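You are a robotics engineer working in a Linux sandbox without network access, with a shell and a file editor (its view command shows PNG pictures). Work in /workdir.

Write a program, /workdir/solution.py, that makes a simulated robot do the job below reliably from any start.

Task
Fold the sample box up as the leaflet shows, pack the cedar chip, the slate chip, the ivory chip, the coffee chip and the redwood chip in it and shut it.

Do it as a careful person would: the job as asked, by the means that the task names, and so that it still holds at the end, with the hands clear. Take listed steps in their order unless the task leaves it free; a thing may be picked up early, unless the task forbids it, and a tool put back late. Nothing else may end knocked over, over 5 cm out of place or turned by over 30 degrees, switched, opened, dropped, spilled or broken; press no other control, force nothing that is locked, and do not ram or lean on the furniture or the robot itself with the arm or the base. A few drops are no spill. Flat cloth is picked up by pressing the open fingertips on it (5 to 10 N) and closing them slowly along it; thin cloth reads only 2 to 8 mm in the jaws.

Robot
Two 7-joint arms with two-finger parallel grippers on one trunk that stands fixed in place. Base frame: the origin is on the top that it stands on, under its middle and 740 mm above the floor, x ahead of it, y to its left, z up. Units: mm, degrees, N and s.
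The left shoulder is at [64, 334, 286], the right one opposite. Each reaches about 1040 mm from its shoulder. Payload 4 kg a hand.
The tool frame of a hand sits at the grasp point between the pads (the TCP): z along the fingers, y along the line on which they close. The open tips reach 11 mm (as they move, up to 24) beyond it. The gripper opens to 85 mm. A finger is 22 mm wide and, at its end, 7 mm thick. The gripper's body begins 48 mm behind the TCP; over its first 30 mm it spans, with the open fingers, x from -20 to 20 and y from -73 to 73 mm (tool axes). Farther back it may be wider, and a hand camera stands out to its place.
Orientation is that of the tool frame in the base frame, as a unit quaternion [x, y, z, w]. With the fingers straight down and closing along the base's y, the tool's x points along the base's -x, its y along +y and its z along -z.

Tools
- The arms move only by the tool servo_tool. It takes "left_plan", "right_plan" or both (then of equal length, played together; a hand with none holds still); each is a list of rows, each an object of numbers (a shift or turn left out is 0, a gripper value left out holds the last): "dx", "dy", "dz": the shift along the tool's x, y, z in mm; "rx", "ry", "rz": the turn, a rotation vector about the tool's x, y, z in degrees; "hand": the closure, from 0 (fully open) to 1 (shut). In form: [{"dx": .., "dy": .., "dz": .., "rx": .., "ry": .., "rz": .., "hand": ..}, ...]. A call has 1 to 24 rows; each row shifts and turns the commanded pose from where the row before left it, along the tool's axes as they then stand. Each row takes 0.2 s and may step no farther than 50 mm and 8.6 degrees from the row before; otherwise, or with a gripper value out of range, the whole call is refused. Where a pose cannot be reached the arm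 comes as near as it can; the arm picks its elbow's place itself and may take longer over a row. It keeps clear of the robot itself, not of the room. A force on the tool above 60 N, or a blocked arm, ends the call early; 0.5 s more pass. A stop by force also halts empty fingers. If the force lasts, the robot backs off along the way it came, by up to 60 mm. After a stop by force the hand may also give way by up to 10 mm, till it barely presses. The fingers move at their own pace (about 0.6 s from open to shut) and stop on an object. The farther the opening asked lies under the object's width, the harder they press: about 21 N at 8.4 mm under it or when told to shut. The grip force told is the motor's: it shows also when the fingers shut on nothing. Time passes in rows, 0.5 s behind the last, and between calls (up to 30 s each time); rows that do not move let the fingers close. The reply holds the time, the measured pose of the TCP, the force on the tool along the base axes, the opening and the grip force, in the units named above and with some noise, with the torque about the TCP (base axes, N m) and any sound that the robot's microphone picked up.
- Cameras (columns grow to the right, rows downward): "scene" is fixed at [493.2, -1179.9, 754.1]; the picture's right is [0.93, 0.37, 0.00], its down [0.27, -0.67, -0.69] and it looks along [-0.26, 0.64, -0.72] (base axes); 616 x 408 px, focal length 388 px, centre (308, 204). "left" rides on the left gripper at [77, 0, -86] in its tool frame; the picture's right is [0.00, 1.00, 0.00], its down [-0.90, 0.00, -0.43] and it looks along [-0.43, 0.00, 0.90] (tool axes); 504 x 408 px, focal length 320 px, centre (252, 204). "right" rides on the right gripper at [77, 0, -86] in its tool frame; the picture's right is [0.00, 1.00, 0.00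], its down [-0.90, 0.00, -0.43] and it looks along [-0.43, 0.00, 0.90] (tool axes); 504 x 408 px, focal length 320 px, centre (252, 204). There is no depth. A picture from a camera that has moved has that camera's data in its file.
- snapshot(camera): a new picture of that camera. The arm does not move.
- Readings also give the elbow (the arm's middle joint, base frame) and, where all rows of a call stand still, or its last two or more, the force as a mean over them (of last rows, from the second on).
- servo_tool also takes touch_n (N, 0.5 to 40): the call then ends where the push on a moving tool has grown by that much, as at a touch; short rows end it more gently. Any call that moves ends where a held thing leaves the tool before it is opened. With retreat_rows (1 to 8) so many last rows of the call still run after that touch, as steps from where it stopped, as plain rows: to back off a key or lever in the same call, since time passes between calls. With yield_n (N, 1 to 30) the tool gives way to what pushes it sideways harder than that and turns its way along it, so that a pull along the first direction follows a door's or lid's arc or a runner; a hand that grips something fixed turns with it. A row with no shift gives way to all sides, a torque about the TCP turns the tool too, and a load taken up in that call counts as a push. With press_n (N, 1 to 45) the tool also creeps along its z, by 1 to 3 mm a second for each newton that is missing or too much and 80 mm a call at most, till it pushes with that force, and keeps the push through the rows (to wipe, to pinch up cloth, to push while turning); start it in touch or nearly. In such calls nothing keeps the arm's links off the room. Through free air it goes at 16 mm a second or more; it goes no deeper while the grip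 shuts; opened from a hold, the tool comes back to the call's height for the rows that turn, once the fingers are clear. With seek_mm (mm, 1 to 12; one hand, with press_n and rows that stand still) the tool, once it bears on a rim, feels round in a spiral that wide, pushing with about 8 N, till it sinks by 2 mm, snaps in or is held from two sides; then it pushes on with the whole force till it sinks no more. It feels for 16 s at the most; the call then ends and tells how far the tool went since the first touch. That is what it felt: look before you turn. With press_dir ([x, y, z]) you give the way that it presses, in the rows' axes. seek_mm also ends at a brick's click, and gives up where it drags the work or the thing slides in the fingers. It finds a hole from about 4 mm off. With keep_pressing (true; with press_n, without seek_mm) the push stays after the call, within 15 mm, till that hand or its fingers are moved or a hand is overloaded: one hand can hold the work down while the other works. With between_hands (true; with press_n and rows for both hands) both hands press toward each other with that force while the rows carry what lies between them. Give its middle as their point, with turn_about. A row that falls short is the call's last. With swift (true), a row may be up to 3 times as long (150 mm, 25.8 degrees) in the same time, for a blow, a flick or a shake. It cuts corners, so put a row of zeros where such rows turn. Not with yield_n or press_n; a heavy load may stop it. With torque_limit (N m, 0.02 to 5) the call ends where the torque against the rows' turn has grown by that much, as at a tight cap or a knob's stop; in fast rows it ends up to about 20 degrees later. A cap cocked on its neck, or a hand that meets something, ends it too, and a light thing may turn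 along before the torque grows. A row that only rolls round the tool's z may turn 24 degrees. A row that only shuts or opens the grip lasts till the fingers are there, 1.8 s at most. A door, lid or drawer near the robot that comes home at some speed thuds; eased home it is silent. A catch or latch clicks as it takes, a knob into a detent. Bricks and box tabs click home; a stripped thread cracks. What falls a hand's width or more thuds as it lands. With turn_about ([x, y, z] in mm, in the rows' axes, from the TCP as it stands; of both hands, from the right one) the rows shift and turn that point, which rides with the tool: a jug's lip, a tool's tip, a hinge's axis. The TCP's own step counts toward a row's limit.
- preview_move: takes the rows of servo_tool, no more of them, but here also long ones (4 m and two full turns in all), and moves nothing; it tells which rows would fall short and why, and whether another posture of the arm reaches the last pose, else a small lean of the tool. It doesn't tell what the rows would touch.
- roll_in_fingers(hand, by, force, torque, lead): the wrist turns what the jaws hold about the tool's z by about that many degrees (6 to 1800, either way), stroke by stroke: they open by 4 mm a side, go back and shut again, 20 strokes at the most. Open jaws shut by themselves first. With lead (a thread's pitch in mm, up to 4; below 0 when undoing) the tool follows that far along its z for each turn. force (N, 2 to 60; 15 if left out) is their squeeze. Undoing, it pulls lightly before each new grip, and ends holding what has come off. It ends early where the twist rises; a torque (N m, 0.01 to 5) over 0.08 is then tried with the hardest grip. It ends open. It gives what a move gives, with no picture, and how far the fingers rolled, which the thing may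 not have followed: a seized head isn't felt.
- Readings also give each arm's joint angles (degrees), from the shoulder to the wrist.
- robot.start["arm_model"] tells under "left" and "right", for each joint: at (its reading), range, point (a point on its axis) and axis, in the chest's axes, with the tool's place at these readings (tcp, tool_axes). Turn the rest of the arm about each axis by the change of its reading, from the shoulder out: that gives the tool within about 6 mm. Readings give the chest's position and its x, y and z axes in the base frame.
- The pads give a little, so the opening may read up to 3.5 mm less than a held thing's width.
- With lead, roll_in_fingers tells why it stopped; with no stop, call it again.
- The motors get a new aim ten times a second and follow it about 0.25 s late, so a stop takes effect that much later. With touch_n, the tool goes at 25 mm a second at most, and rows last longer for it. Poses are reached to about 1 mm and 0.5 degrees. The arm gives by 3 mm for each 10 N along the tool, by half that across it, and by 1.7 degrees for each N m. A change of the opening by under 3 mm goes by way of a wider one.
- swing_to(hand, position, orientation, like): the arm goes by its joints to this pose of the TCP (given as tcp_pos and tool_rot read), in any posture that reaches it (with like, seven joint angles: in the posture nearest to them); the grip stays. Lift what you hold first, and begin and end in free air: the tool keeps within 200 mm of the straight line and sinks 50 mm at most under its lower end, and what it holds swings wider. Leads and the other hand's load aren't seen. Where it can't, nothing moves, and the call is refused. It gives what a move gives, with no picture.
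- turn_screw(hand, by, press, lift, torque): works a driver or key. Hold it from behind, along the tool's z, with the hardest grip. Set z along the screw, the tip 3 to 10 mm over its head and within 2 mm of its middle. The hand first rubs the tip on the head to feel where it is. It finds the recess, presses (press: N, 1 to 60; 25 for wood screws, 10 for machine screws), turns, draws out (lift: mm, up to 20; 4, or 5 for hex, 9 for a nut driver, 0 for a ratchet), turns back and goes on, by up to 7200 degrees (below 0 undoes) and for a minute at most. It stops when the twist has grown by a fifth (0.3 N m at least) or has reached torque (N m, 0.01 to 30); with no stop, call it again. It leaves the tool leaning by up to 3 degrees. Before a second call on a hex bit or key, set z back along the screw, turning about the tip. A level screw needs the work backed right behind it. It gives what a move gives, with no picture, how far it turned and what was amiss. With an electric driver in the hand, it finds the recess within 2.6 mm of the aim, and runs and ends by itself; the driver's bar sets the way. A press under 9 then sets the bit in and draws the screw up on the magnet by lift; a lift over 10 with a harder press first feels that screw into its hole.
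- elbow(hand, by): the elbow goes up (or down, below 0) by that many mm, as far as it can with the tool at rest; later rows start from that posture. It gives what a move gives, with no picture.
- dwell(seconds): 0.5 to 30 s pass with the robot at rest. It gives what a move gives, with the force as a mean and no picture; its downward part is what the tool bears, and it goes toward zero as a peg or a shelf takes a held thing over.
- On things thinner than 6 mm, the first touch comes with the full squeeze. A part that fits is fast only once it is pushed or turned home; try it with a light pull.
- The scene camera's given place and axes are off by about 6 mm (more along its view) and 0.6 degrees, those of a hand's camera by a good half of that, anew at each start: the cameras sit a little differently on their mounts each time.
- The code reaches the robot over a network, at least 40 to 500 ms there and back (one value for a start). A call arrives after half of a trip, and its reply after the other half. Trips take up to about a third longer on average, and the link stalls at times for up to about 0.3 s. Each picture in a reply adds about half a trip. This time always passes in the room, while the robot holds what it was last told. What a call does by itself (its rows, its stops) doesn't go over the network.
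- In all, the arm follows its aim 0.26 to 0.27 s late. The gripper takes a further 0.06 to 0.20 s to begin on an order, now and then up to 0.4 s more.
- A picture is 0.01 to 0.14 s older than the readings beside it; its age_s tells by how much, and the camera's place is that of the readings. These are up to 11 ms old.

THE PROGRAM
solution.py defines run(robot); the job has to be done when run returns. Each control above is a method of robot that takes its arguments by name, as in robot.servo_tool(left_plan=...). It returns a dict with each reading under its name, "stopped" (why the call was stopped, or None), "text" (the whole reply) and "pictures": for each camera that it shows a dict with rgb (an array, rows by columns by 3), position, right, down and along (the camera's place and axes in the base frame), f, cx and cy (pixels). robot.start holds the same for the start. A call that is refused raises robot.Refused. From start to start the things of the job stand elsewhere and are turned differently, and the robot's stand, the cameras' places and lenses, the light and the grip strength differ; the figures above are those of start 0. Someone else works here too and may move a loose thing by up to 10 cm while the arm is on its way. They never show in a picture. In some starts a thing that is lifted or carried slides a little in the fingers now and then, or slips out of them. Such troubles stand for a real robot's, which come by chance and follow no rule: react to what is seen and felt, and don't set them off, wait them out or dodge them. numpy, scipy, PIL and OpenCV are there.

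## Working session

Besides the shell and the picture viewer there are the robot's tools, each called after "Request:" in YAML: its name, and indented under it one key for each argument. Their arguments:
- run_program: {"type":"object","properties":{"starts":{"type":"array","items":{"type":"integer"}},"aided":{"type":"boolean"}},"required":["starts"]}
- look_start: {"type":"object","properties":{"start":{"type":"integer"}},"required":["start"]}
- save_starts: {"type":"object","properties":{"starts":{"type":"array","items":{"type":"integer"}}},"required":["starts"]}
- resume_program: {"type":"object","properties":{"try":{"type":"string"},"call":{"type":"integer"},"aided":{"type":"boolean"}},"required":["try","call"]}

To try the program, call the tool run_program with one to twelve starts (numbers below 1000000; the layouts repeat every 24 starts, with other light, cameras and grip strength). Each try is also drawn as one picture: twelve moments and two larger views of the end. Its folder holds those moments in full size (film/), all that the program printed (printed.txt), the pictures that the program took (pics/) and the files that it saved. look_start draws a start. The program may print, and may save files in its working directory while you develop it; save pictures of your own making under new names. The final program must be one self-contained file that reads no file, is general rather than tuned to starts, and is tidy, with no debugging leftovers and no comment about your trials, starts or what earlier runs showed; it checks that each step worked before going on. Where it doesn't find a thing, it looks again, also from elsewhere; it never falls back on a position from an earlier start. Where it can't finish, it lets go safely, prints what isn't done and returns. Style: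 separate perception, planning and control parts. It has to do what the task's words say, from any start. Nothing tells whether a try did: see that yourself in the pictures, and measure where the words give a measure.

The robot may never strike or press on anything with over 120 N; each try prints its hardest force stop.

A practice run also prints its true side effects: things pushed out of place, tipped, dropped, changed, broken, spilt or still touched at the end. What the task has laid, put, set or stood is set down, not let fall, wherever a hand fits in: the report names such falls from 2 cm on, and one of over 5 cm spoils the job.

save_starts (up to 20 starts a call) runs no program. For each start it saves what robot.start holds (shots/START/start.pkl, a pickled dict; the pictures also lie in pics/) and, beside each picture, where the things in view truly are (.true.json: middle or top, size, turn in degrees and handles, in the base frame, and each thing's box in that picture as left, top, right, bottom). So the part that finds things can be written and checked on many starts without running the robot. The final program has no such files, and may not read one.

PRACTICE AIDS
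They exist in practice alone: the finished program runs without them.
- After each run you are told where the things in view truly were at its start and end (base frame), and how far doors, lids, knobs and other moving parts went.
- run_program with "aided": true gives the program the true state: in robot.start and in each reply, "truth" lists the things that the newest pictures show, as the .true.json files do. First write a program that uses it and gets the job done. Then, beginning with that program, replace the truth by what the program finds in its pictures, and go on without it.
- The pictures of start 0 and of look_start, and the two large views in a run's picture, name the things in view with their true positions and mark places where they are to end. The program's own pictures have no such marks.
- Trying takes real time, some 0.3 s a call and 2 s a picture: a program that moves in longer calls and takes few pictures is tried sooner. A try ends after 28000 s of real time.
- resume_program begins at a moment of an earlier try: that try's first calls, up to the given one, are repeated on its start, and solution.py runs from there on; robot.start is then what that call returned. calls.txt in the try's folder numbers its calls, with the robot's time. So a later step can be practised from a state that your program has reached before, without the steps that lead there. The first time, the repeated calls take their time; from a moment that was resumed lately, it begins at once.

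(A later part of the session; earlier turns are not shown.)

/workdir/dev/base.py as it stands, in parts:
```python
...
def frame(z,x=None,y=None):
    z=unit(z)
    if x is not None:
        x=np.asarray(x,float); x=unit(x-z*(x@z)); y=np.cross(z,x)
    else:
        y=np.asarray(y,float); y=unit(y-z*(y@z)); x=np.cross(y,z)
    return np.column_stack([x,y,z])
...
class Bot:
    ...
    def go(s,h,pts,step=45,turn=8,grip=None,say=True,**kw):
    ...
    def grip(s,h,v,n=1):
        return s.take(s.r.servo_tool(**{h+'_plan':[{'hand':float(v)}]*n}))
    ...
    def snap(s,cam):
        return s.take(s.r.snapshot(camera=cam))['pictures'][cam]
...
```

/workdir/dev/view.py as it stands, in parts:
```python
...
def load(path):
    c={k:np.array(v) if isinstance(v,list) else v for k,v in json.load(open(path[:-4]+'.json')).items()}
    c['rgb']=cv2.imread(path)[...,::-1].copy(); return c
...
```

View /workdir/pics/a.png

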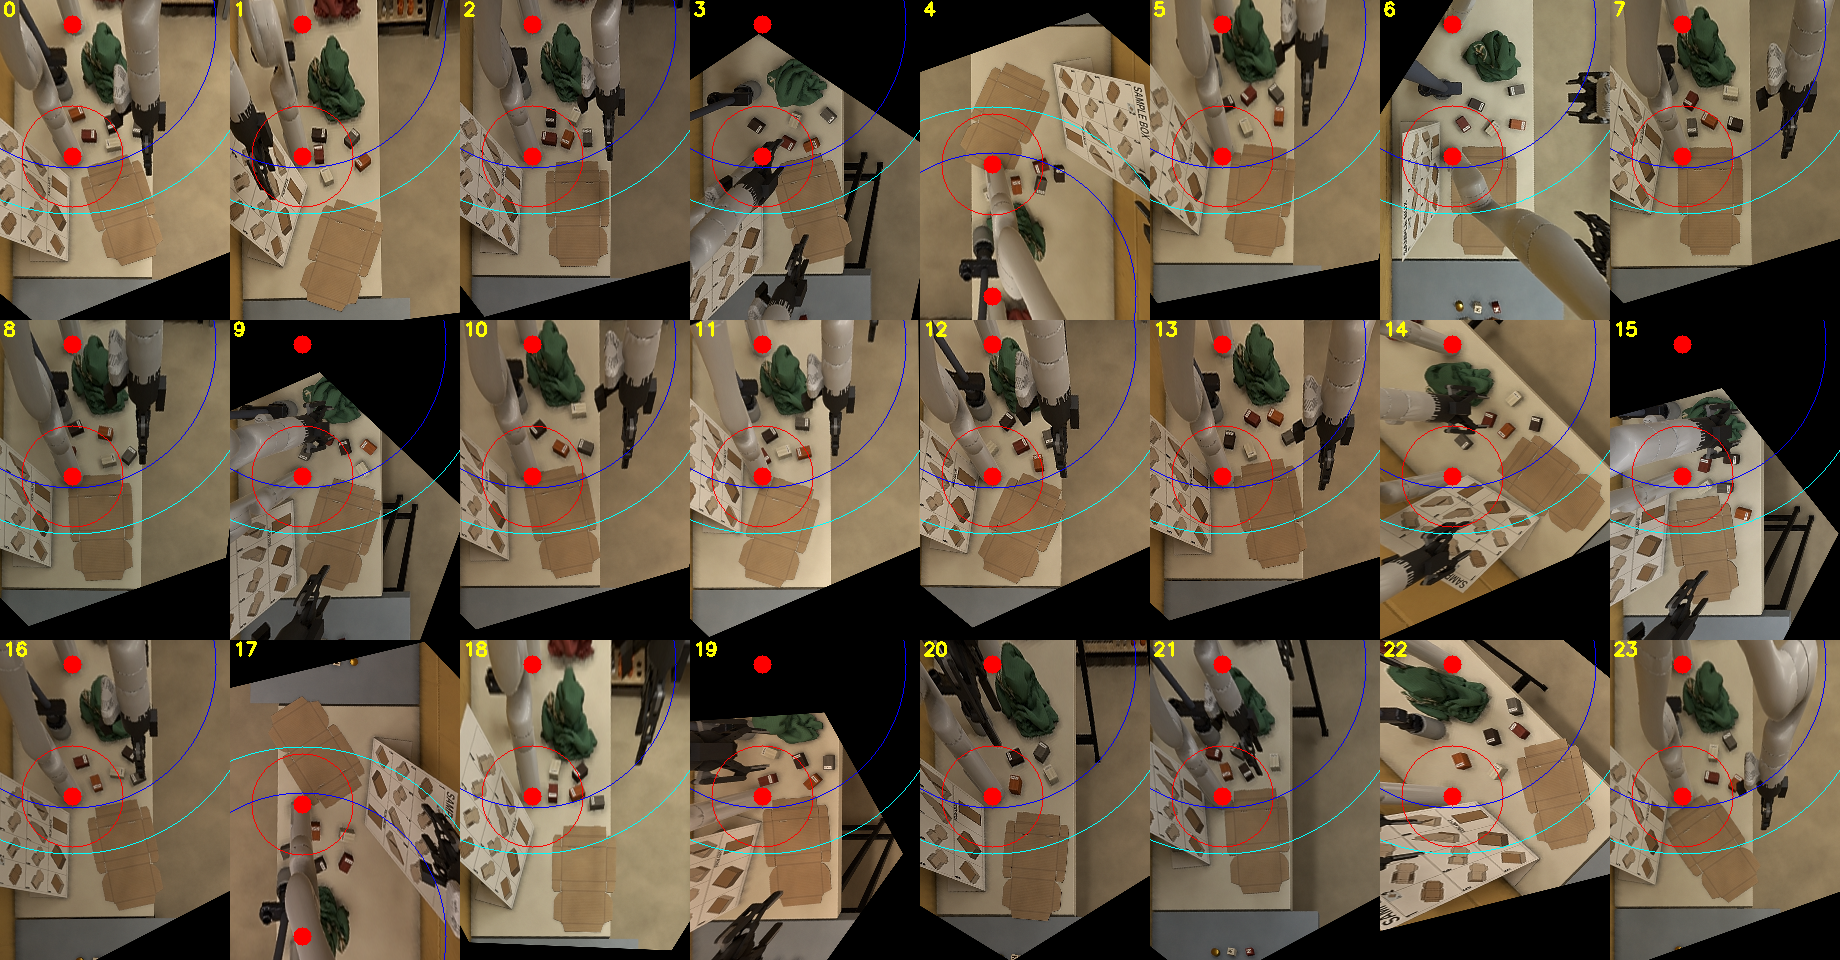

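```bash
cd /workdir && ls && ls dev runs && cat dev/base.py
```

```text
dev
pics
runs
shots
solution.py
start0
dev:
base.py
e1.py
e2.py
e3.py
e4.py
e5.py
e6.py
sheet.py
view.py

runs:
003_start22
004_start0
005_start0
006_start0
007_start0
008_start0
009_start0
010_start22
011_start22
012_start22
013_start22
014_start22
015_start22
016_start22
017_start22
018_start22
import numpy as np, cv2, os, json
from scipy.spatial.transform import Rotation as Rot

def unit(v):
    v=np.asarray(v,float); return v/np.linalg.norm(v)
def frame(z,x=None,y=None):
    z=unit(z)
    if x is not None:
        x=np.asarray(x,float); x=unit(x-z*(x@z)); y=np.cross(z,x)
    else:
        y=np.asarray(y,float); y=unit(y-z*(y@z)); x=np.cross(y,z)
    return np.column_stack([x,y,z])
def rot(axis,deg): return Rot.from_rotvec(unit(axis)*np.radians(deg)).as_matrix()

class Bot:
    def __init__(s,robot):
        s.r=robot; s.last=robot.start; s.cmd={}
        s.truth={}
        s.take(robot.start)
        for h in ('left','right'): s.sync(h)
    def take(s,rep):
        if 'left_tcp_pos' in rep: s.last=rep
        for t in rep.get('truth',[]) or []: s.truth[t['name']]=t
        return rep
    def pose(s,h): return np.array(s.last[h+'_tcp_pos']),Rot.from_quat(s.last[h+'_tool_rot']).as_matrix()
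    def sync(s,h): s.cmd[h]=s.pose(h)
    def rows(s,h,pts,step=45,turn=8,grip=None):
        p,R=s.cmd[h]; out=[]
        for (q,S) in pts:
            q=np.asarray(q,float)
            if S is None: S=R
            rv=Rot.from_matrix(R.T@S).as_rotvec(degrees=True)
            n=int(max(1,np.ceil(np.linalg.norm(q-p)/step),np.ceil(np.linalg.norm(rv)/turn)))
            dp=(q-p)/n; dR=Rot.from_rotvec(rv/n,degrees=True).as_matrix()
            for i in range(n):
                d=R.T@dp
                row=dict(dx=d[0],dy=d[1],dz=d[2],rx=rv[0]/n,ry=rv[1]/n,rz=rv[2]/n)
                row={k:float(v) for k,v in row.items()}
                if grip is not None: row['hand']=float(grip)
                out.append(row); p=p+dp; R=R@dR
        return out,(p,R)
    def go(s,h,pts,step=45,turn=8,grip=None,say=True,**kw):
        rows,end=s.rows(h,pts,step,turn,grip)
        for i in range(0,len(rows),24):
            rep=s.take(s.r.servo_tool(**{h+'_plan':rows[i:i+24]},**kw))
            short=[l for l in rep['text'].split('\n') if 'out of reach' in l or 'short by' in l]
            if short: print('SHORT',short); raise SystemExit
            if rep['stopped']: print('STOP',rep['stopped'][:80]); break
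        if rep['stopped'] or kw: s.sync(h)
        else: s.cmd[h]=end
        if say: s.show(h,end[0])
        return rep
    def grip(s,h,v,n=1):
        return s.take(s.r.servo_tool(**{h+'_plan':[{'hand':float(v)}]*n}))
    def show(s,h,want=None):
        L=s.last
        print(h,'t',L['time_s'],'p',L[h+'_tcp_pos'],'err',None if want is None else np.round(np.array(L[h+'_tcp_pos'])-want,1),'F',L[h+'_force'],'w',L[h+'_width'],'stop',L['stopped'])
    def snap(s,cam):
        return s.take(s.r.snapshot(camera=cam))['pictures'][cam]
    def angles(s):
        print({k[11:]:t['now'] for k,t in s.truth.items() if 'now' in t}, {k:s.truth['sample box'][k] for k in ('centre','yaw','tilt')} if 'sample box' in s.truth else None)
    def boxframe(s):
        t=s.truth['sample box']; o=np.array(t['centre']); o[2]=0
        return o,rot([0,0,1],t['yaw'])
def reach(w): return 11+np.sqrt(57.5**2-(37-(85.4-w)/2)**2)-44
def hv(w): return float(np.clip(1-w/85.3,0,1))
```

```bash
cd /workdir && cat dev/e4.py && cat dev/e5.py && cat dev/view.py dev/sheet.py
```

```text
np.set_printoptions(suppress=True)
def run(robot):
    b=Bot(robot); h='right'; name='sample box right side'
    def setup():
        global o,B,W,R0
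        o,B=b.boxframe()
        W=lambda *p:o+B@np.array(p,float)
        R0=frame([0,0,-1],y=B[:,0])
    def pose(tip,lean,w,back=7):
        R=rot(B[:,1],-lean)@R0
        return tip-R@np.array([0,-w/2-back,reach(w)]),R
    def st(tag,cam='right'):
        L=b.last; F=B.T@np.array(L[h+'_force']); b.snap(cam); T=b.truth
        p,R=b.pose(h); w=L[h+'_width']
        tips=[(B.T@(p+R@[0,s*w/2,reach(w)]-o))[[0,2]].round(1) for s in (-1,1)]
        a=T.get(name,{}).get('now')
        print(tag,'w',w,'gf',L[h+'_gripper_force'],'F',F[[0,2]].round(1),*tips,'side',a,'box',(B.T@(T['sample box']['centre']-o))[:2].round()[0])
        return a
    th0=0
    for k in range(3):
        setup(); w=83
        e=111.5+48*np.cos(np.radians(th0))+1.5*np.sin(np.radians(th0))
        x=e+2.5-w-7; z=-3
        b.go(h,[pose(W(x,0,60),-2,w),pose(W(x,0,12),-2,w)],grip=hv(w),say=False)
        b.go(h,[pose(W(x,0,z),-2,w)]*3,step=3,say=False)
        b.grip(h,hv(40),3); st('pinch')
        w1=b.last[h+'_width']; x+=(w-w1)/2; z-=4
        prev=0
        for a in (4,10,14,18,21,24,27):
            F=B.T@np.array(b.last[h+'_force']); w1=b.last[h+'_width']
            x+=F[0]/4*0.7
            if a>4: z+=(F[2]-25)/2.6*0.7
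            b.go(h,[pose(W(x,0,z),a,w1)]*4,turn=3,say=False); t=st(a)
            if t<prev: break
            prev=t
        p,R=b.cmd[h]
        b.go(h,[(p+[0,0,8],R),(p+[0,0,20],R)],step=8,grip=hv(84),say=False)
        b.go(h,[(p+[0,0,60],R)],say=False); th0=st('up')
        if th0>50: break
PITCH=30
np.set_printoptions(suppress=True)
def run(robot):
    b=Bot(robot); h='left'; name='sample box right side'
    b.snap('right')
    def setup():
        global o,B,W,R0
        o,B=b.boxframe()
        W=lambda *p:o+B@np.array(p,float)
        R0=frame([0,0,-1],y=B[:,0])
    setup()
    def st(tag,cam='left'):
        L=b.take(robot.dwell(seconds=1)); F=B.T@np.array(L[h+'_force']); M=B.T@np.array(L[h+'_moment']); b.snap(cam); T=b.truth
        a=T.get(name,{}).get('now')
        print(tag,'w',L[h+'_width'],'F',F[[0,2]].round(1),'M',M[1].round(2),'side',a,'box',(B.T@(T['sample box']['centre']-o)).round(),T['sample box']['tilt'])
        return a
    b.go('right',[(b.cmd['right'][0]+[0,0,150],None),([450,-650,300],frame([0,0,-1],x=[-1,0,0]))])
    def gp(a,r=21,w=30,dx=0,dz=0):
        R=rot(B[:,1],90-a)@R0
        tip=W(111.5+dx,0,1.5+dz)-R[:,2]*(r+5)
        R=R@rot([0,1,0],PITCH)
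        return tip-R[:,2]*reach(w),R
    b.go(h,[gp(45,dx=32,dz=160),gp(45,dx=32,dz=60),gp(45,dx=32),gp(45,dx=32)],grip=hv(30),say=False)
    b.go(h,[gp(45)],step=5,say=False); st('under')
    b.grip(h,1,3); st('grip')
    a0=45
    for th in (60,90,105,120,135):
        b.go(h,[gp(a) for a in np.linspace(a0,th,6)[1:]]+[gp(th)],say=False); t=st(th)
        back=0.62*th
        b.go(h,[gp(a) for a in np.linspace(th,max(45,th-30),4)[1:]],say=False); st('back')
        b.grip(h,hv(50),3); t=st('free')
        a0=max(45,t); setup()
        b.go(h,[gp(a0,w=50)],say=False); b.grip(h,1,3)
    b.grip(h,hv(50),3); st('free')
    b.take(robot.dwell(seconds=30)); st('30s')
    b.take(robot.dwell(seconds=30)); st('60s'); b.snap('scene')
import cv2, json, numpy as np
def load(path):
    c={k:np.array(v) if isinstance(v,list) else v for k,v in json.load(open(path[:-4]+'.json')).items()}
    c['rgb']=cv2.imread(path)[...,::-1].copy(); return c
def proj(c,P):
    d=np.asarray(P,float)-c['position']; z=d@c['along']
    return np.stack([c['cx']+c['f']*(d@c['right'])/z,c['cy']+c['f']*(d@c['down'])/z],-1)
def rect(c,o,yaw,x0,x1,y0,y1,s=2,z=3):
    X,Y=np.meshgrid(np.arange(x0,x1,1/s),np.arange(y1,y0,-1/s))
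    a=np.radians(yaw); P=np.stack([o[0]+X*np.cos(a)-Y*np.sin(a),o[1]+X*np.sin(a)+Y*np.cos(a),X*0+z],-1)
    uv=(proj(c,P)-0.5).astype(np.float32)
    return cv2.remap(c['rgb'],uv[...,0],uv[...,1],cv2.INTER_CUBIC)
import sys,glob,cv2,numpy as np,os
# usage: sheet.py rundir [cols] [scale] [pattern] [first] [last]
d=sys.argv[1]
if not os.path.isdir(d): d=sorted(glob.glob('/workdir/runs/*'+d+'*') if d!='last' else glob.glob('/workdir/runs/*'),key=os.path.getmtime)[-1]
cols=int(sys.argv[2]) if len(sys.argv)>2 else 4
s=float(sys.argv[3]) if len(sys.argv)>3 else 0.7
pat=sys.argv[4] if len(sys.argv)>4 else '*'
f=[x for x in sorted(glob.glob(f'{d}/pics/{pat}.png'),key=lambda x:int(os.path.basename(x).split('_')[0])) if not os.path.basename(x).startswith('000')]
if len(sys.argv)>5: f=f[int(sys.argv[5]):(int(sys.argv[6]) if len(sys.argv)>6 else None)]
ims=[]
for x in f:
    im=cv2.imread(x); im=cv2.resize(im,(int(504*s),int(408*s))) if im.shape[1]==504 else cv2.resize(im[:,56:560],(int(504*s),int(408*s)))
    im=np.clip(im*1.3,0,255).astype(np.uint8)
    cv2.putText(im,os.path.basename(x)[:-4],(3,14),0,0.45,(0,255,255)); ims.append(im)
while len(ims)%cols: ims.append(ims[0]*0)
cv2.imwrite('/workdir/pics/a.png',np.vstack([np.hstack(ims[i:i+cols]) for i in range(0,len(ims),cols)])); print(d,len(f))
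```

View /workdir/start0/pics/000_scene.png

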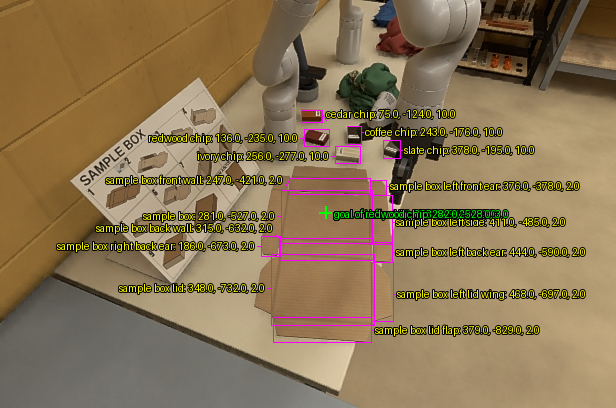

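```bash
cd /workdir && ls pics | head -50 && python -c "
import json
for s in range(24):
    T=json.load(open(f'shots/{s}/pics/000_scene.true.json'))
    T=T if isinstance(T,list) else T.get('things',T)
    if s==0: print(T[0] if isinstance(T,list) else T)
    d={t['name']:t for t in T}
    b=d.get('sample box')
    print(s,b and (b['centre'][:2],b['yaw']),[ (k.split()[0],[round(x) for x in v['centre'][:2]]) for k,v in d.items() if 'sample box' not in k and 'centre' in v])
"; cat start0/pics/000_scene.json; python -c "
import pickle
s=pickle.load(open('/workdir/shots/0/start.pkl','rb'))
print(s.keys()); print(s['arm_model']); print(s['text'])"
```

```text
a.png
all0.png
all1.png
b.png
s0.png
{'name': 'sample box', 'centre': [281.0, -527.0, 2.0], 'size': [223.0, 173.0, 3.0], 'yaw': -162.0, 'tilt': 0, 'foot_top_z': [0.0, 3.0], 'box': [281, 190, 372, 243]}
0 ([281.0, -527.0], -162.0) [('cedar', [75, -124]), ('slate', [378, -195]), ('ivory', [256, -277]), ('coffee', [243, -176]), ('redwood', [136, -235])]
1 ([275.0, -756.0], 161.0) [('cedar', [368, -376]), ('slate', [316, -260]), ('ivory', [189, -441]), ('coffee', [156, -239]), ('redwood', [153, -333]), ('leaflet', [-64, -649]), ('green', [242, -46])]
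2 ([285.0, -547.0], -179.0) [('cedar', [235, -258]), ('slate', [335, -249]), ('ivory', [273, -144]), ('coffee', [152, -151]), ('redwood', [144, -254])]
3 ([289.0, -526.0], -165.0) [('cedar', [304, -269]), ('slate', [390, -124]), ('ivory', [224, -144]), ('coffee', [31, -172]), ('redwood', [185, -259]), ('green', [242, 54])]
4 ([141.0, 637.0], 155.0) [('cedar', [166, 257]), ('slate', [284, 257]), ('ivory', [44, 221]), ('coffee', [376, 313]), ('redwood', [287, 351]), ('leaflet', [480, 654]), ('green', [158, 46])]
5 ([239.0, -503.0], 173.0) [('cedar', [328, -184]), ('slate', [313, -76]), ('ivory', [167, -237]), ('coffee', [74, -126]), ('redwood', [181, -86])]
6 ([204.0, -469.0], 179.0) [('cedar', [364, -170]), ('slate', [360, -3]), ('ivory', [244, -188]), ('coffee', [167, -73]), ('redwood', [103, -168]), ('green', [242, 154])]
7 ([201.0, -491.0], 180.0) [('cedar', [202, -180]), ('slate', [118, -212]), ('ivory', [308, -50]), ('coffee', [327, -200]), ('redwood', [114, -84])]
8 ([198.0, -501.0], -177.0) [('cedar', [219, -113]), ('slate', [337, -223]), ('ivory', [236, -248]), ('coffee', [70, -91]), ('redwood', [34, -206]), ('green', [192, 104])]
9 ([271.0, -547.0], 163.0) [('cedar', [398, -181]), ('slate', [97, -204]), ('ivory', [371, -291]), ('coffee', [284, -180]), ('redwood', [192, -137]), ('green', [242, 54])]
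10 ([207.0, -497.0], -169.0) [('cedar', [214, -222]), ('slate', [334, -216]), ('ivory', [301, -40]), ('coffee', [103, -129]), ('green', [192, 104])]
11 ([159.0, -533.0], 162.0) [('cedar', [269, -210]), ('slate', [262, -65]), ('ivory', [170, -206]), ('coffee', [99, -120]), ('redwood', [67, -229])]
12 ([233.0, -523.0], 157.0) [('cedar', [290, -267]), ('slate', [339, -144]), ('ivory', [48, -206]), ('coffee', [133, -61]), ('redwood', [202, -183]), ('green', [192, 104])]
13 ([278.0, -432.0], -169.0) [('cedar', [312, -31]), ('slate', [384, -128]), ('ivory', [188, -202]), ('coffee', [84, -143]), ('redwood', [197, -37])]
14 ([506.0, -317.0], -127.0) [('cedar', [345, -90]), ('slate', [134, -145]), ('ivory', [385, 70]), ('coffee', [491, -56]), ('redwood', [259, -35]), ('leaflet', [281, -500])]
15 ([158.0, -625.0], -172.0) [('cedar', [369, -511]), ('slate', [281, -382]), ('ivory', [182, -377]), ('coffee', [313, -238]), ('redwood', [180, -265]), ('green', [242, -46])]
16 ([304.0, -552.0], -169.0) [('cedar', [177, -273]), ('slate', [383, -248]), ('ivory', [282, -222]), ('coffee', [343, -133]), ('redwood', [103, -166]), ('green', [242, 54])]
17 ([171.0, 545.0], 33.0) [('cedar', [132, 233]), ('slate', [5, 139]), ('ivory', [285, 213]), ('coffee', [147, 70]), ('redwood', [281, 84]), ('leaflet', [490, 461]), ('green', [158, -154])]
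18 ([318.0, -671.0], 179.0) [('cedar', [283, -331]), ('slate', [381, -377]), ('ivory', [174, -216]), ('coffee', [296, -231]), ('redwood', [164, -332])]
19 ([254.0, -521.0], -175.0) [('cedar', [336, -250]), ('slate', [414, -157]), ('ivory', [133, -109]), ('coffee', [274, -149]), ('redwood', [122, -242]), ('green', [242, 54])]
20 ([261.0, -619.0], 175.0) [('cedar', [169, -301]), ('slate', [299, -144]), ('ivory', [344, -253]), ('coffee', [168, -168]), ('green', [242, 54])]
21 ([236.0, -461.0], -177.0) [('cedar', [88, -191]), ('slate', [150, -90]), ('ivory', [332, -144]), ('coffee', [188, -193]), ('redwood', [24, -101])]
22 ([581.0, -249.0], -167.0) [('cedar', [143, -159]), ('slate', [407, 106]), ('ivory', [317, -210]), ('coffee', [295, -42]), ('redwood', [429, -11]), ('leaflet', [290, -567])]
23 ([165.0, -532.0], -146.0) [('cedar', [316, -271]), ('slate', [286, -63]), ('ivory', [206, -120]), ('redwood', [198, -242])]
{"position": [493.2, -1179.9, 754.1], "right": [0.9291, 0.3698, 0.0], "down": [0.2676, -0.6724, -0.6901], "along": [-0.2552, 0.6412, -0.7237], "f": 388.3, "cx": 308.0, "cy": 204.0, "age_s": 0.03}dict_keys(['stopped', 'text', 'time_s', 'left_tcp_pos', 'left_tool_rot', 'left_force', 'left_moment', 'left_width', 'left_gripper_force', 'left_joint angles', 'left_elbow', 'right_tcp_pos', 'right_tool_rot', 'right_force', 'right_moment', 'right_width', 'right_gripper_force', 'right_joint angles', 'right_elbow', 'chest position', 'chest axes', 'pictures', 'arm_model'])
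{'left': {'at': [49.3, 37.13, 7.94, 47.48, -4.81, 95.62, 136.58], 'range': [[-175.0, 175.0], [-126.0, 126.0], [-175.0, 175.0], [2.0, 145.0], [-175.0, 175.0], [-117.0, 117.0], [-175.0, 175.0]], 'point': [[60.0, 330.0, -128.3], [64.1, 333.5, 0.0], [151.7, 241.4, 167.8], [230.2, 140.5, 335.0], [376.5, -6.8, 354.9], [452.9, -79.4, 365.3], [452.8, -79.5, 197.9]], 'axis': [[0.0, 0.0, -1.0], [0.7581, 0.6521, 0.0], [0.3936, -0.4576, 0.7973], [0.6791, 0.7293, 0.0833], [0.7227, -0.6842, 0.0982], [0.6875, 0.7262, -0.0001], [0.0001, -0.0002, -1.0]], 'slides': [False, False, False, False, False, False, False], 'tcp': [452.8, -79.6, 55.8], 'tool_axes': [[-1.0, 0.0003, -0.0001], [0.0003, 1.0, -0.0002], [0.0001, -0.0002, -1.0]]}, 'right': {'at': [-21.65, 26.34, 20.43, 86.08, -9.53, 69.3, -136.49], 'range': [[-175.0, 175.0], [-126.0, 126.0], [-175.0, 175.0], [2.0, 145.0], [-175.0, 175.0], [-117.0, 117.0], [-175.0, 175.0]], 'point': [[60.0, -330.0, -128.3], [58.0, -335.0, 0.0], [142.4, -375.4, 188.6], [233.2, -405.0, 376.1], [378.7, -534.4, 301.5], [450.7, -602.5, 264.0], [450.8, -602.4, 96.6]], 'axis': [[0.0, 0.0, 1.0], [0.3689, 0.9295, 0.0], [-0.4124, 0.1637, -0.8962], [0.6365, 0.7555, -0.1549], [-0.6784, 0.644, 0.3535], [0.6885, 0.7252, 0.0], [-0.0001, 0.0, 1.0]], 'slides': [False, False, False, False, False, False, False], 'tcp': [450.8, -602.4, -45.5], 'tool_axes': [[-1.0, 0.0001, -0.0001], [0.0001, 1.0, 0.0], [0.0001, 0.0, -1.0]]}}
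time_s: 0.0
left_tcp_pos: [452.8, -79.6, 341.7]
left_tool_rot: [0.0, 1.0, 0.0, 0.0]
left_force: [-0.3, 0.0, 0.0]
left_moment: [0.03, -0.03, -0.03]
left_width: 85.3
left_gripper_force: 0.1
left_joint angles: [49.3, 37.1, 7.9, 47.5, -4.8, 95.6, 136.6]
left_elbow: [229.9, 139.1, 619.8]
right_tcp_pos: [450.6, -602.5, 240.1]
right_tool_rot: [0.0, 1.0, 0.0, 0.0]
right_force: [0.5, -0.1, -0.1]
right_moment: [0.01, -0.03, 0.02]
right_width: 85.3
right_gripper_force: 0.2
right_joint angles: [-21.6, 26.3, 20.4, 86.1, -9.5, 69.3, -136.5]
right_elbow: [231.7, -407.2, 660.8]
chest position: [-0.1, 0.0, 285.8]
chest axes: [[1.0, -0.0002, 0.0], [0.0002, 1.0, 0.0], [0.0, 0.0, 1.0]]
```

View /workdir/pics/all0.png

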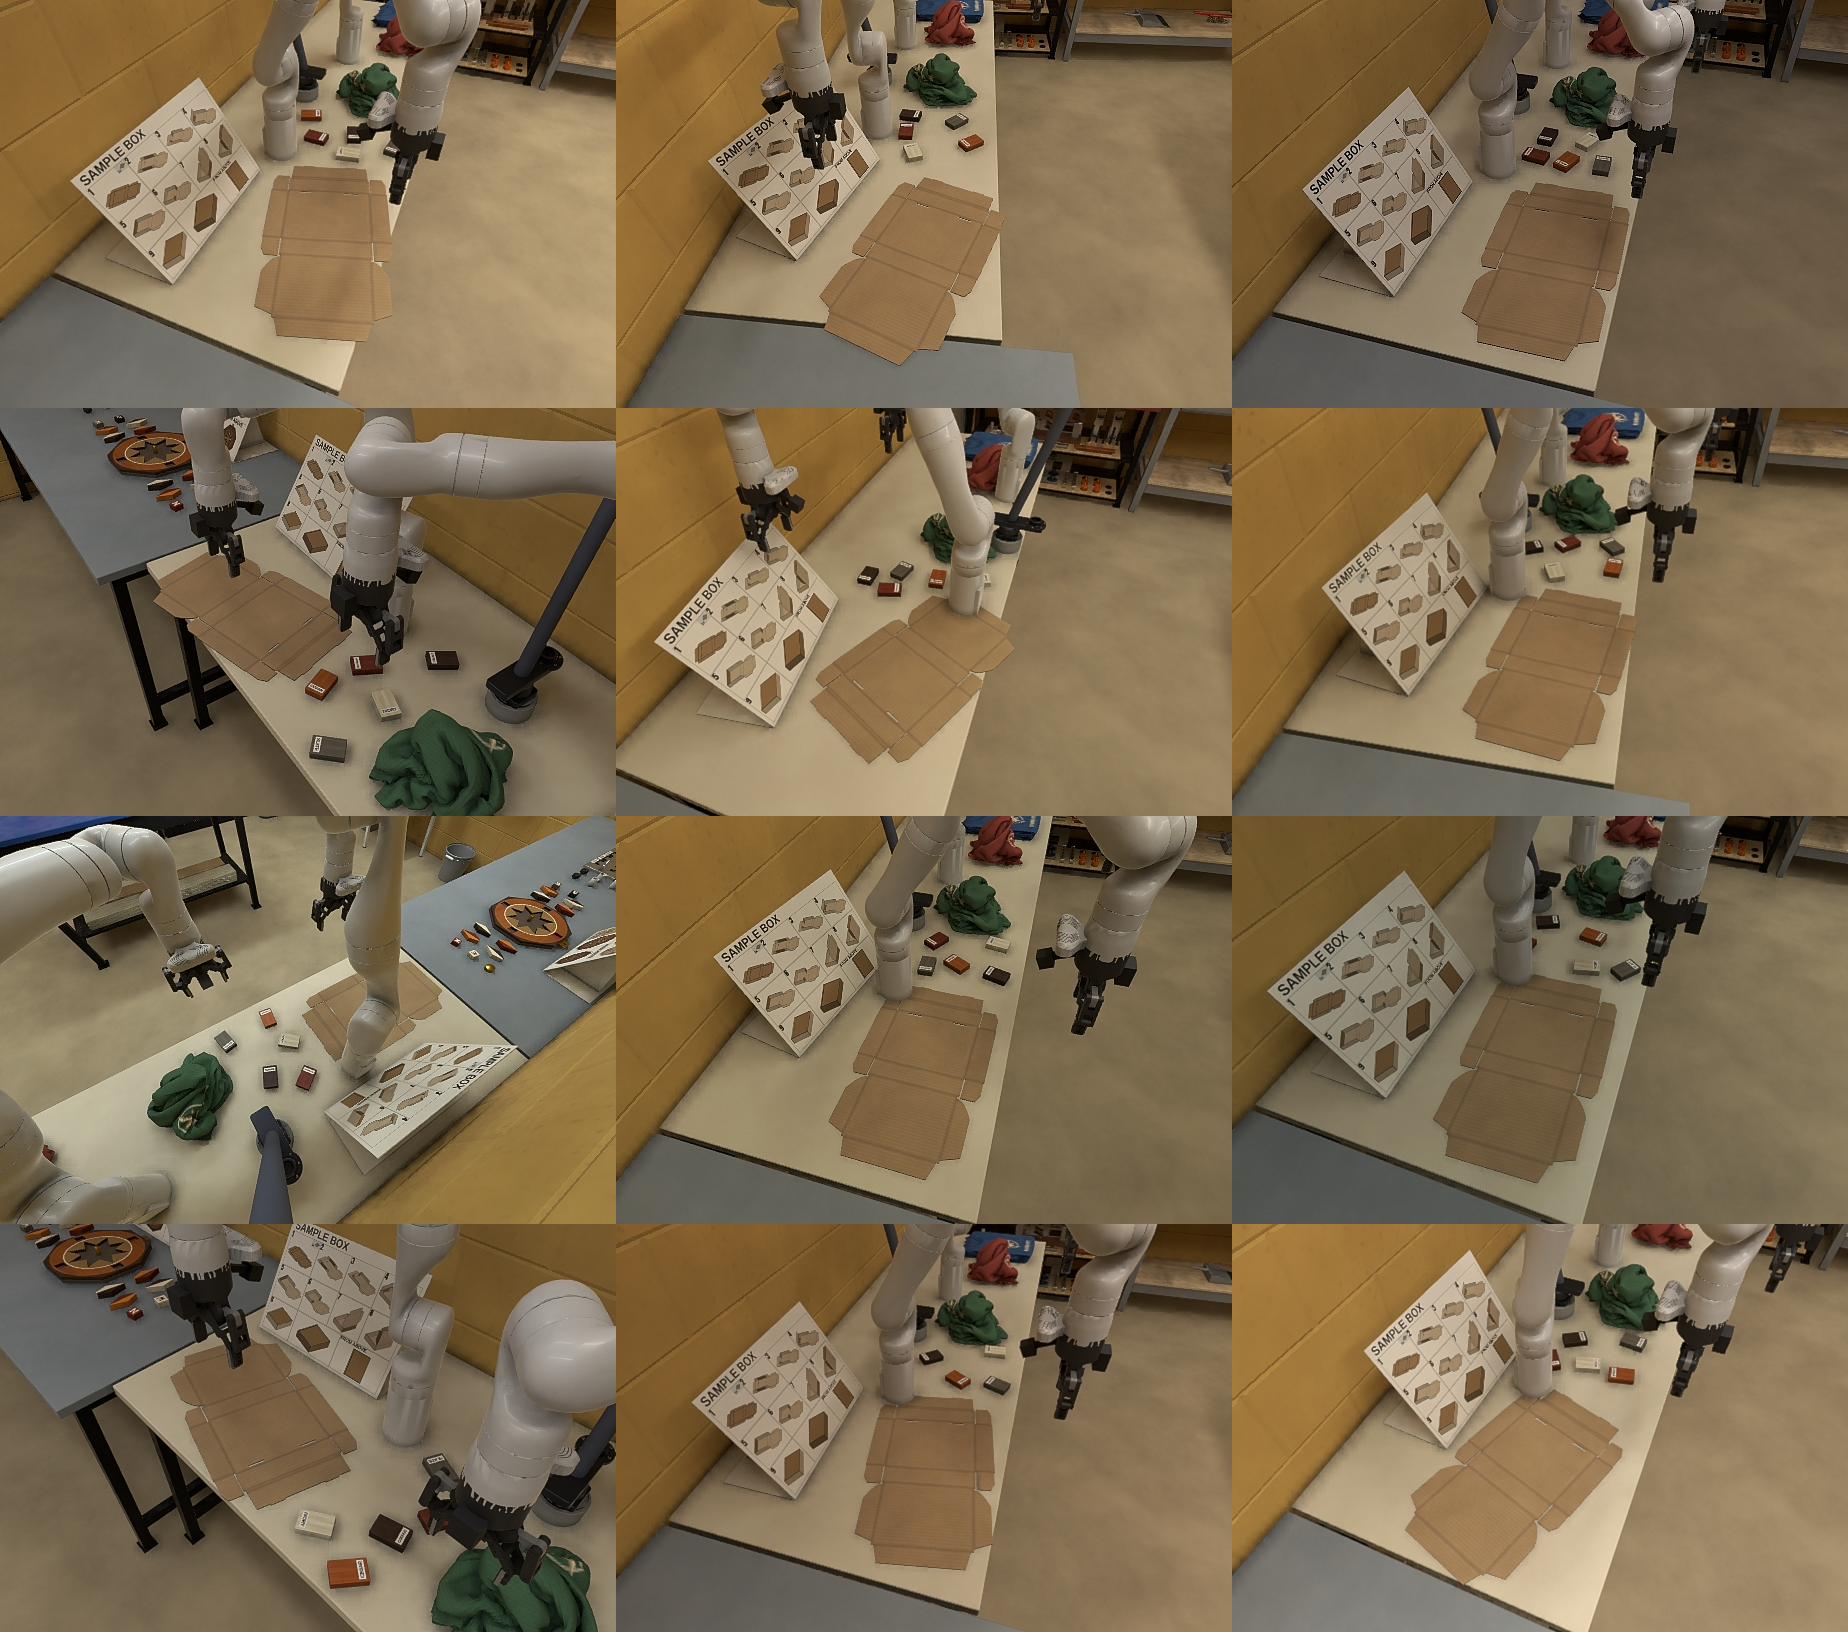

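View /workdir/pics/all1.png

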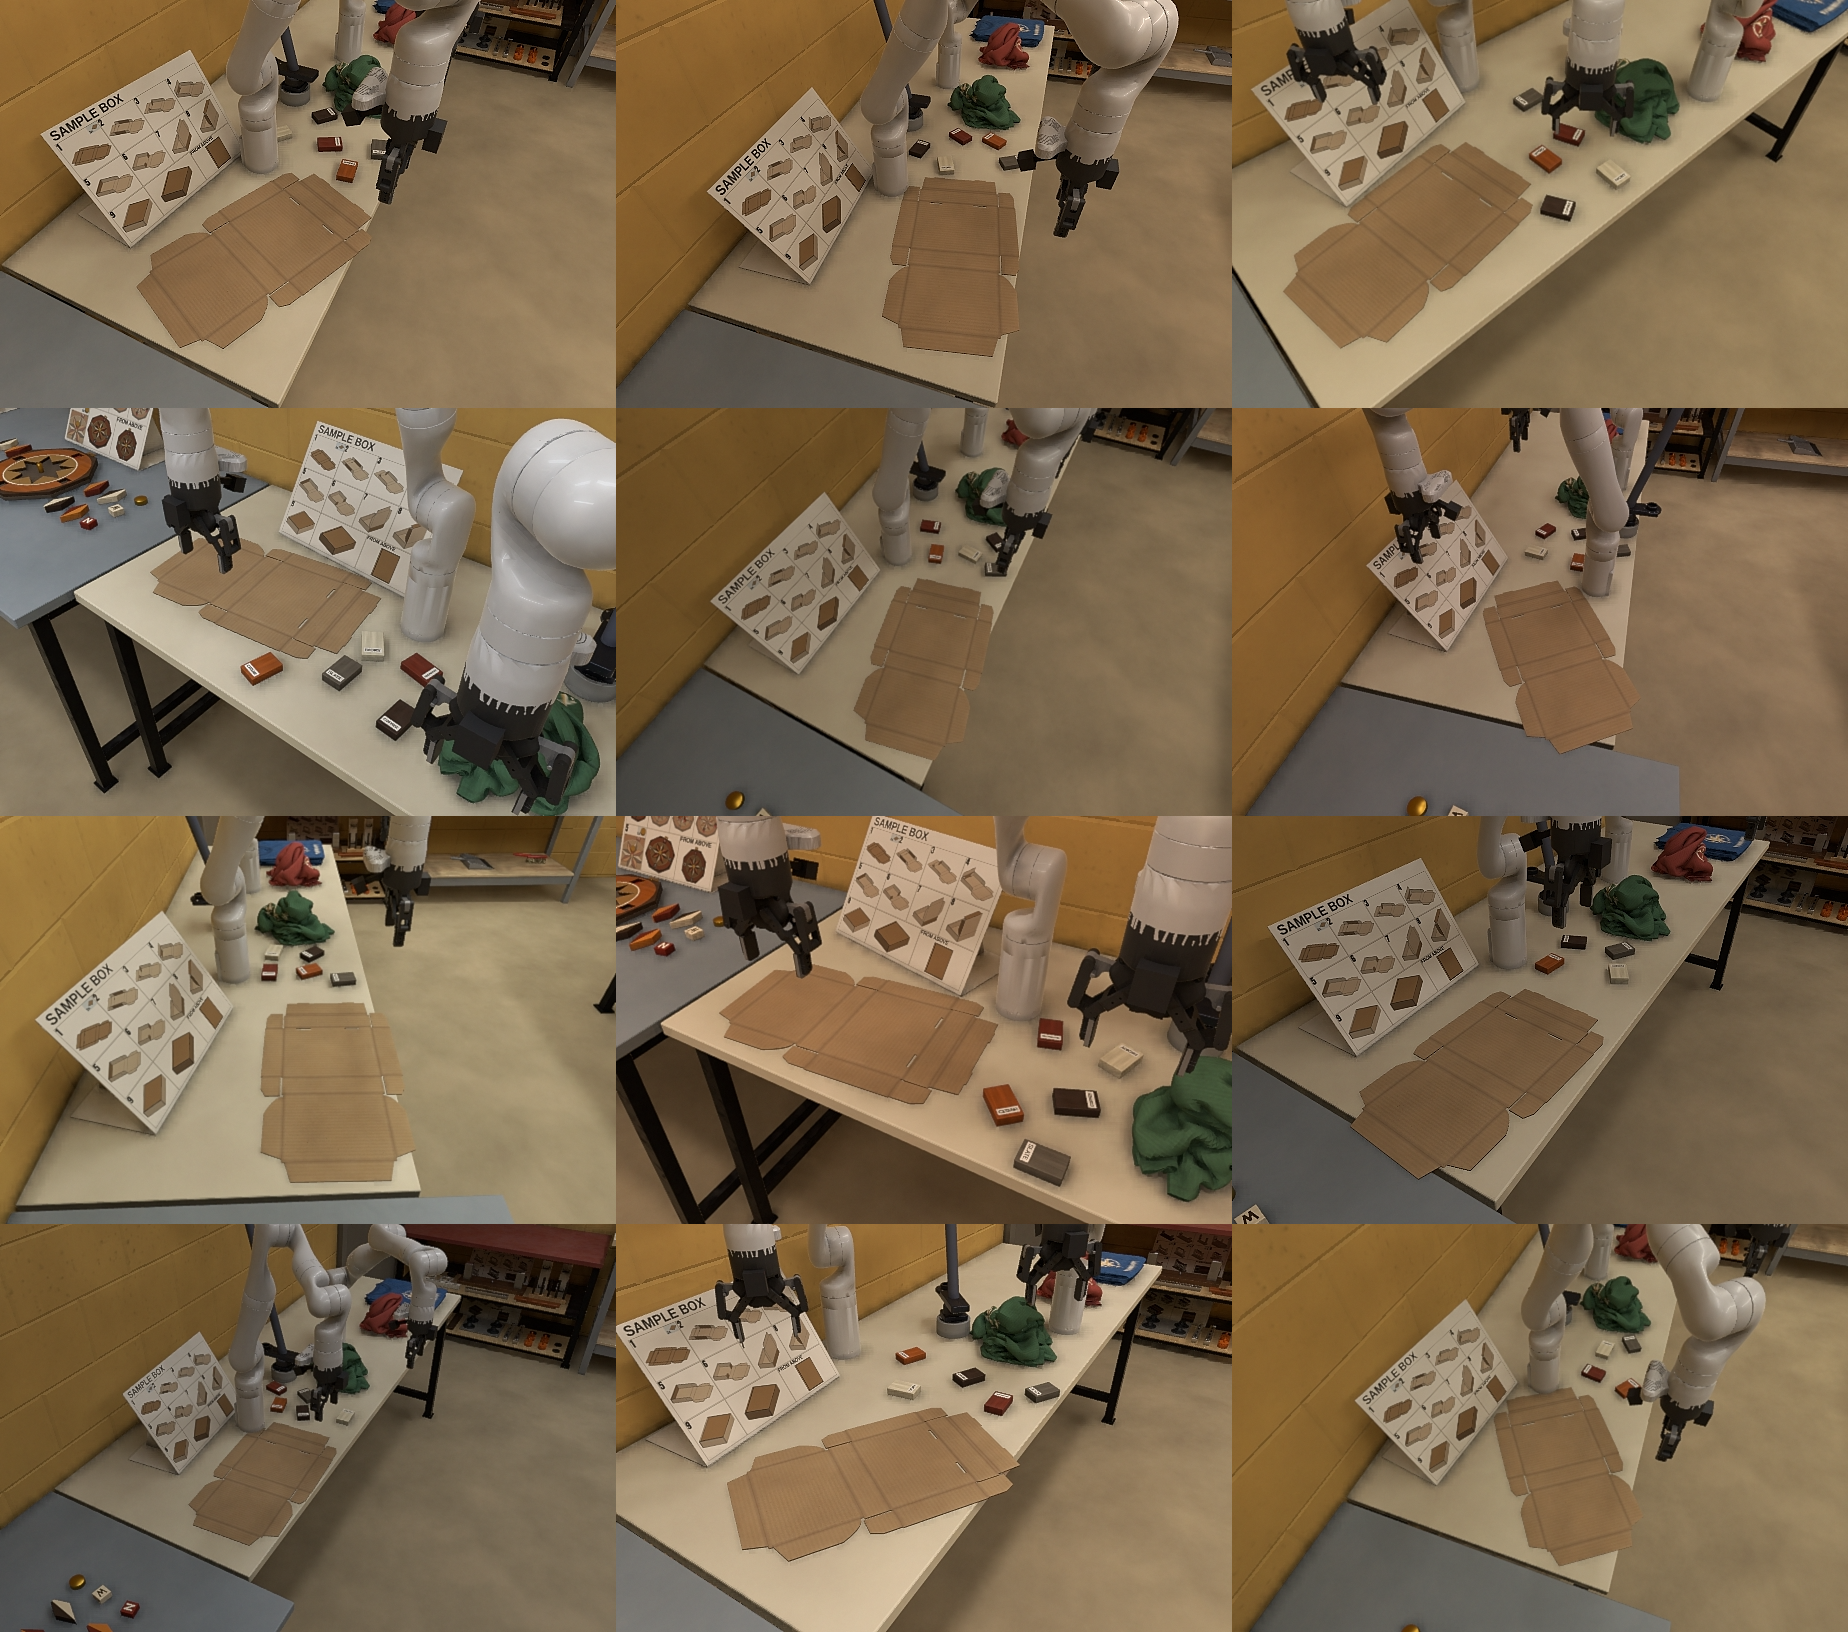

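```bash
cd /workdir && cat > dev/e7.py <<'E'
def run(robot):
    b=Bot(robot)
    b.go('right',[([520,-200,280],frame([0,0,-1],x=[-1,0,0]))])
    b.go('left',[([520,250,400],frame([0,0,-1],x=[0,-1,0])),([520,120,400],frame([0,-1,0.2],x=[0,0,1]))])
    for g in (0,1):
        for x in ([-1,0,0],[0,-1,0]):
            b.go('right',[([520,-200,280],frame([0,0,-1],x=x))]*2,grip=g); b.grip('right',g,4)
            b.snap('left'); print(b.last['right_joint angles'],b.last['left_joint angles'],b.last['right_tool_rot'])
E
cat dev/base.py dev/e7.py > solution.py
```

```text
(no output)
```

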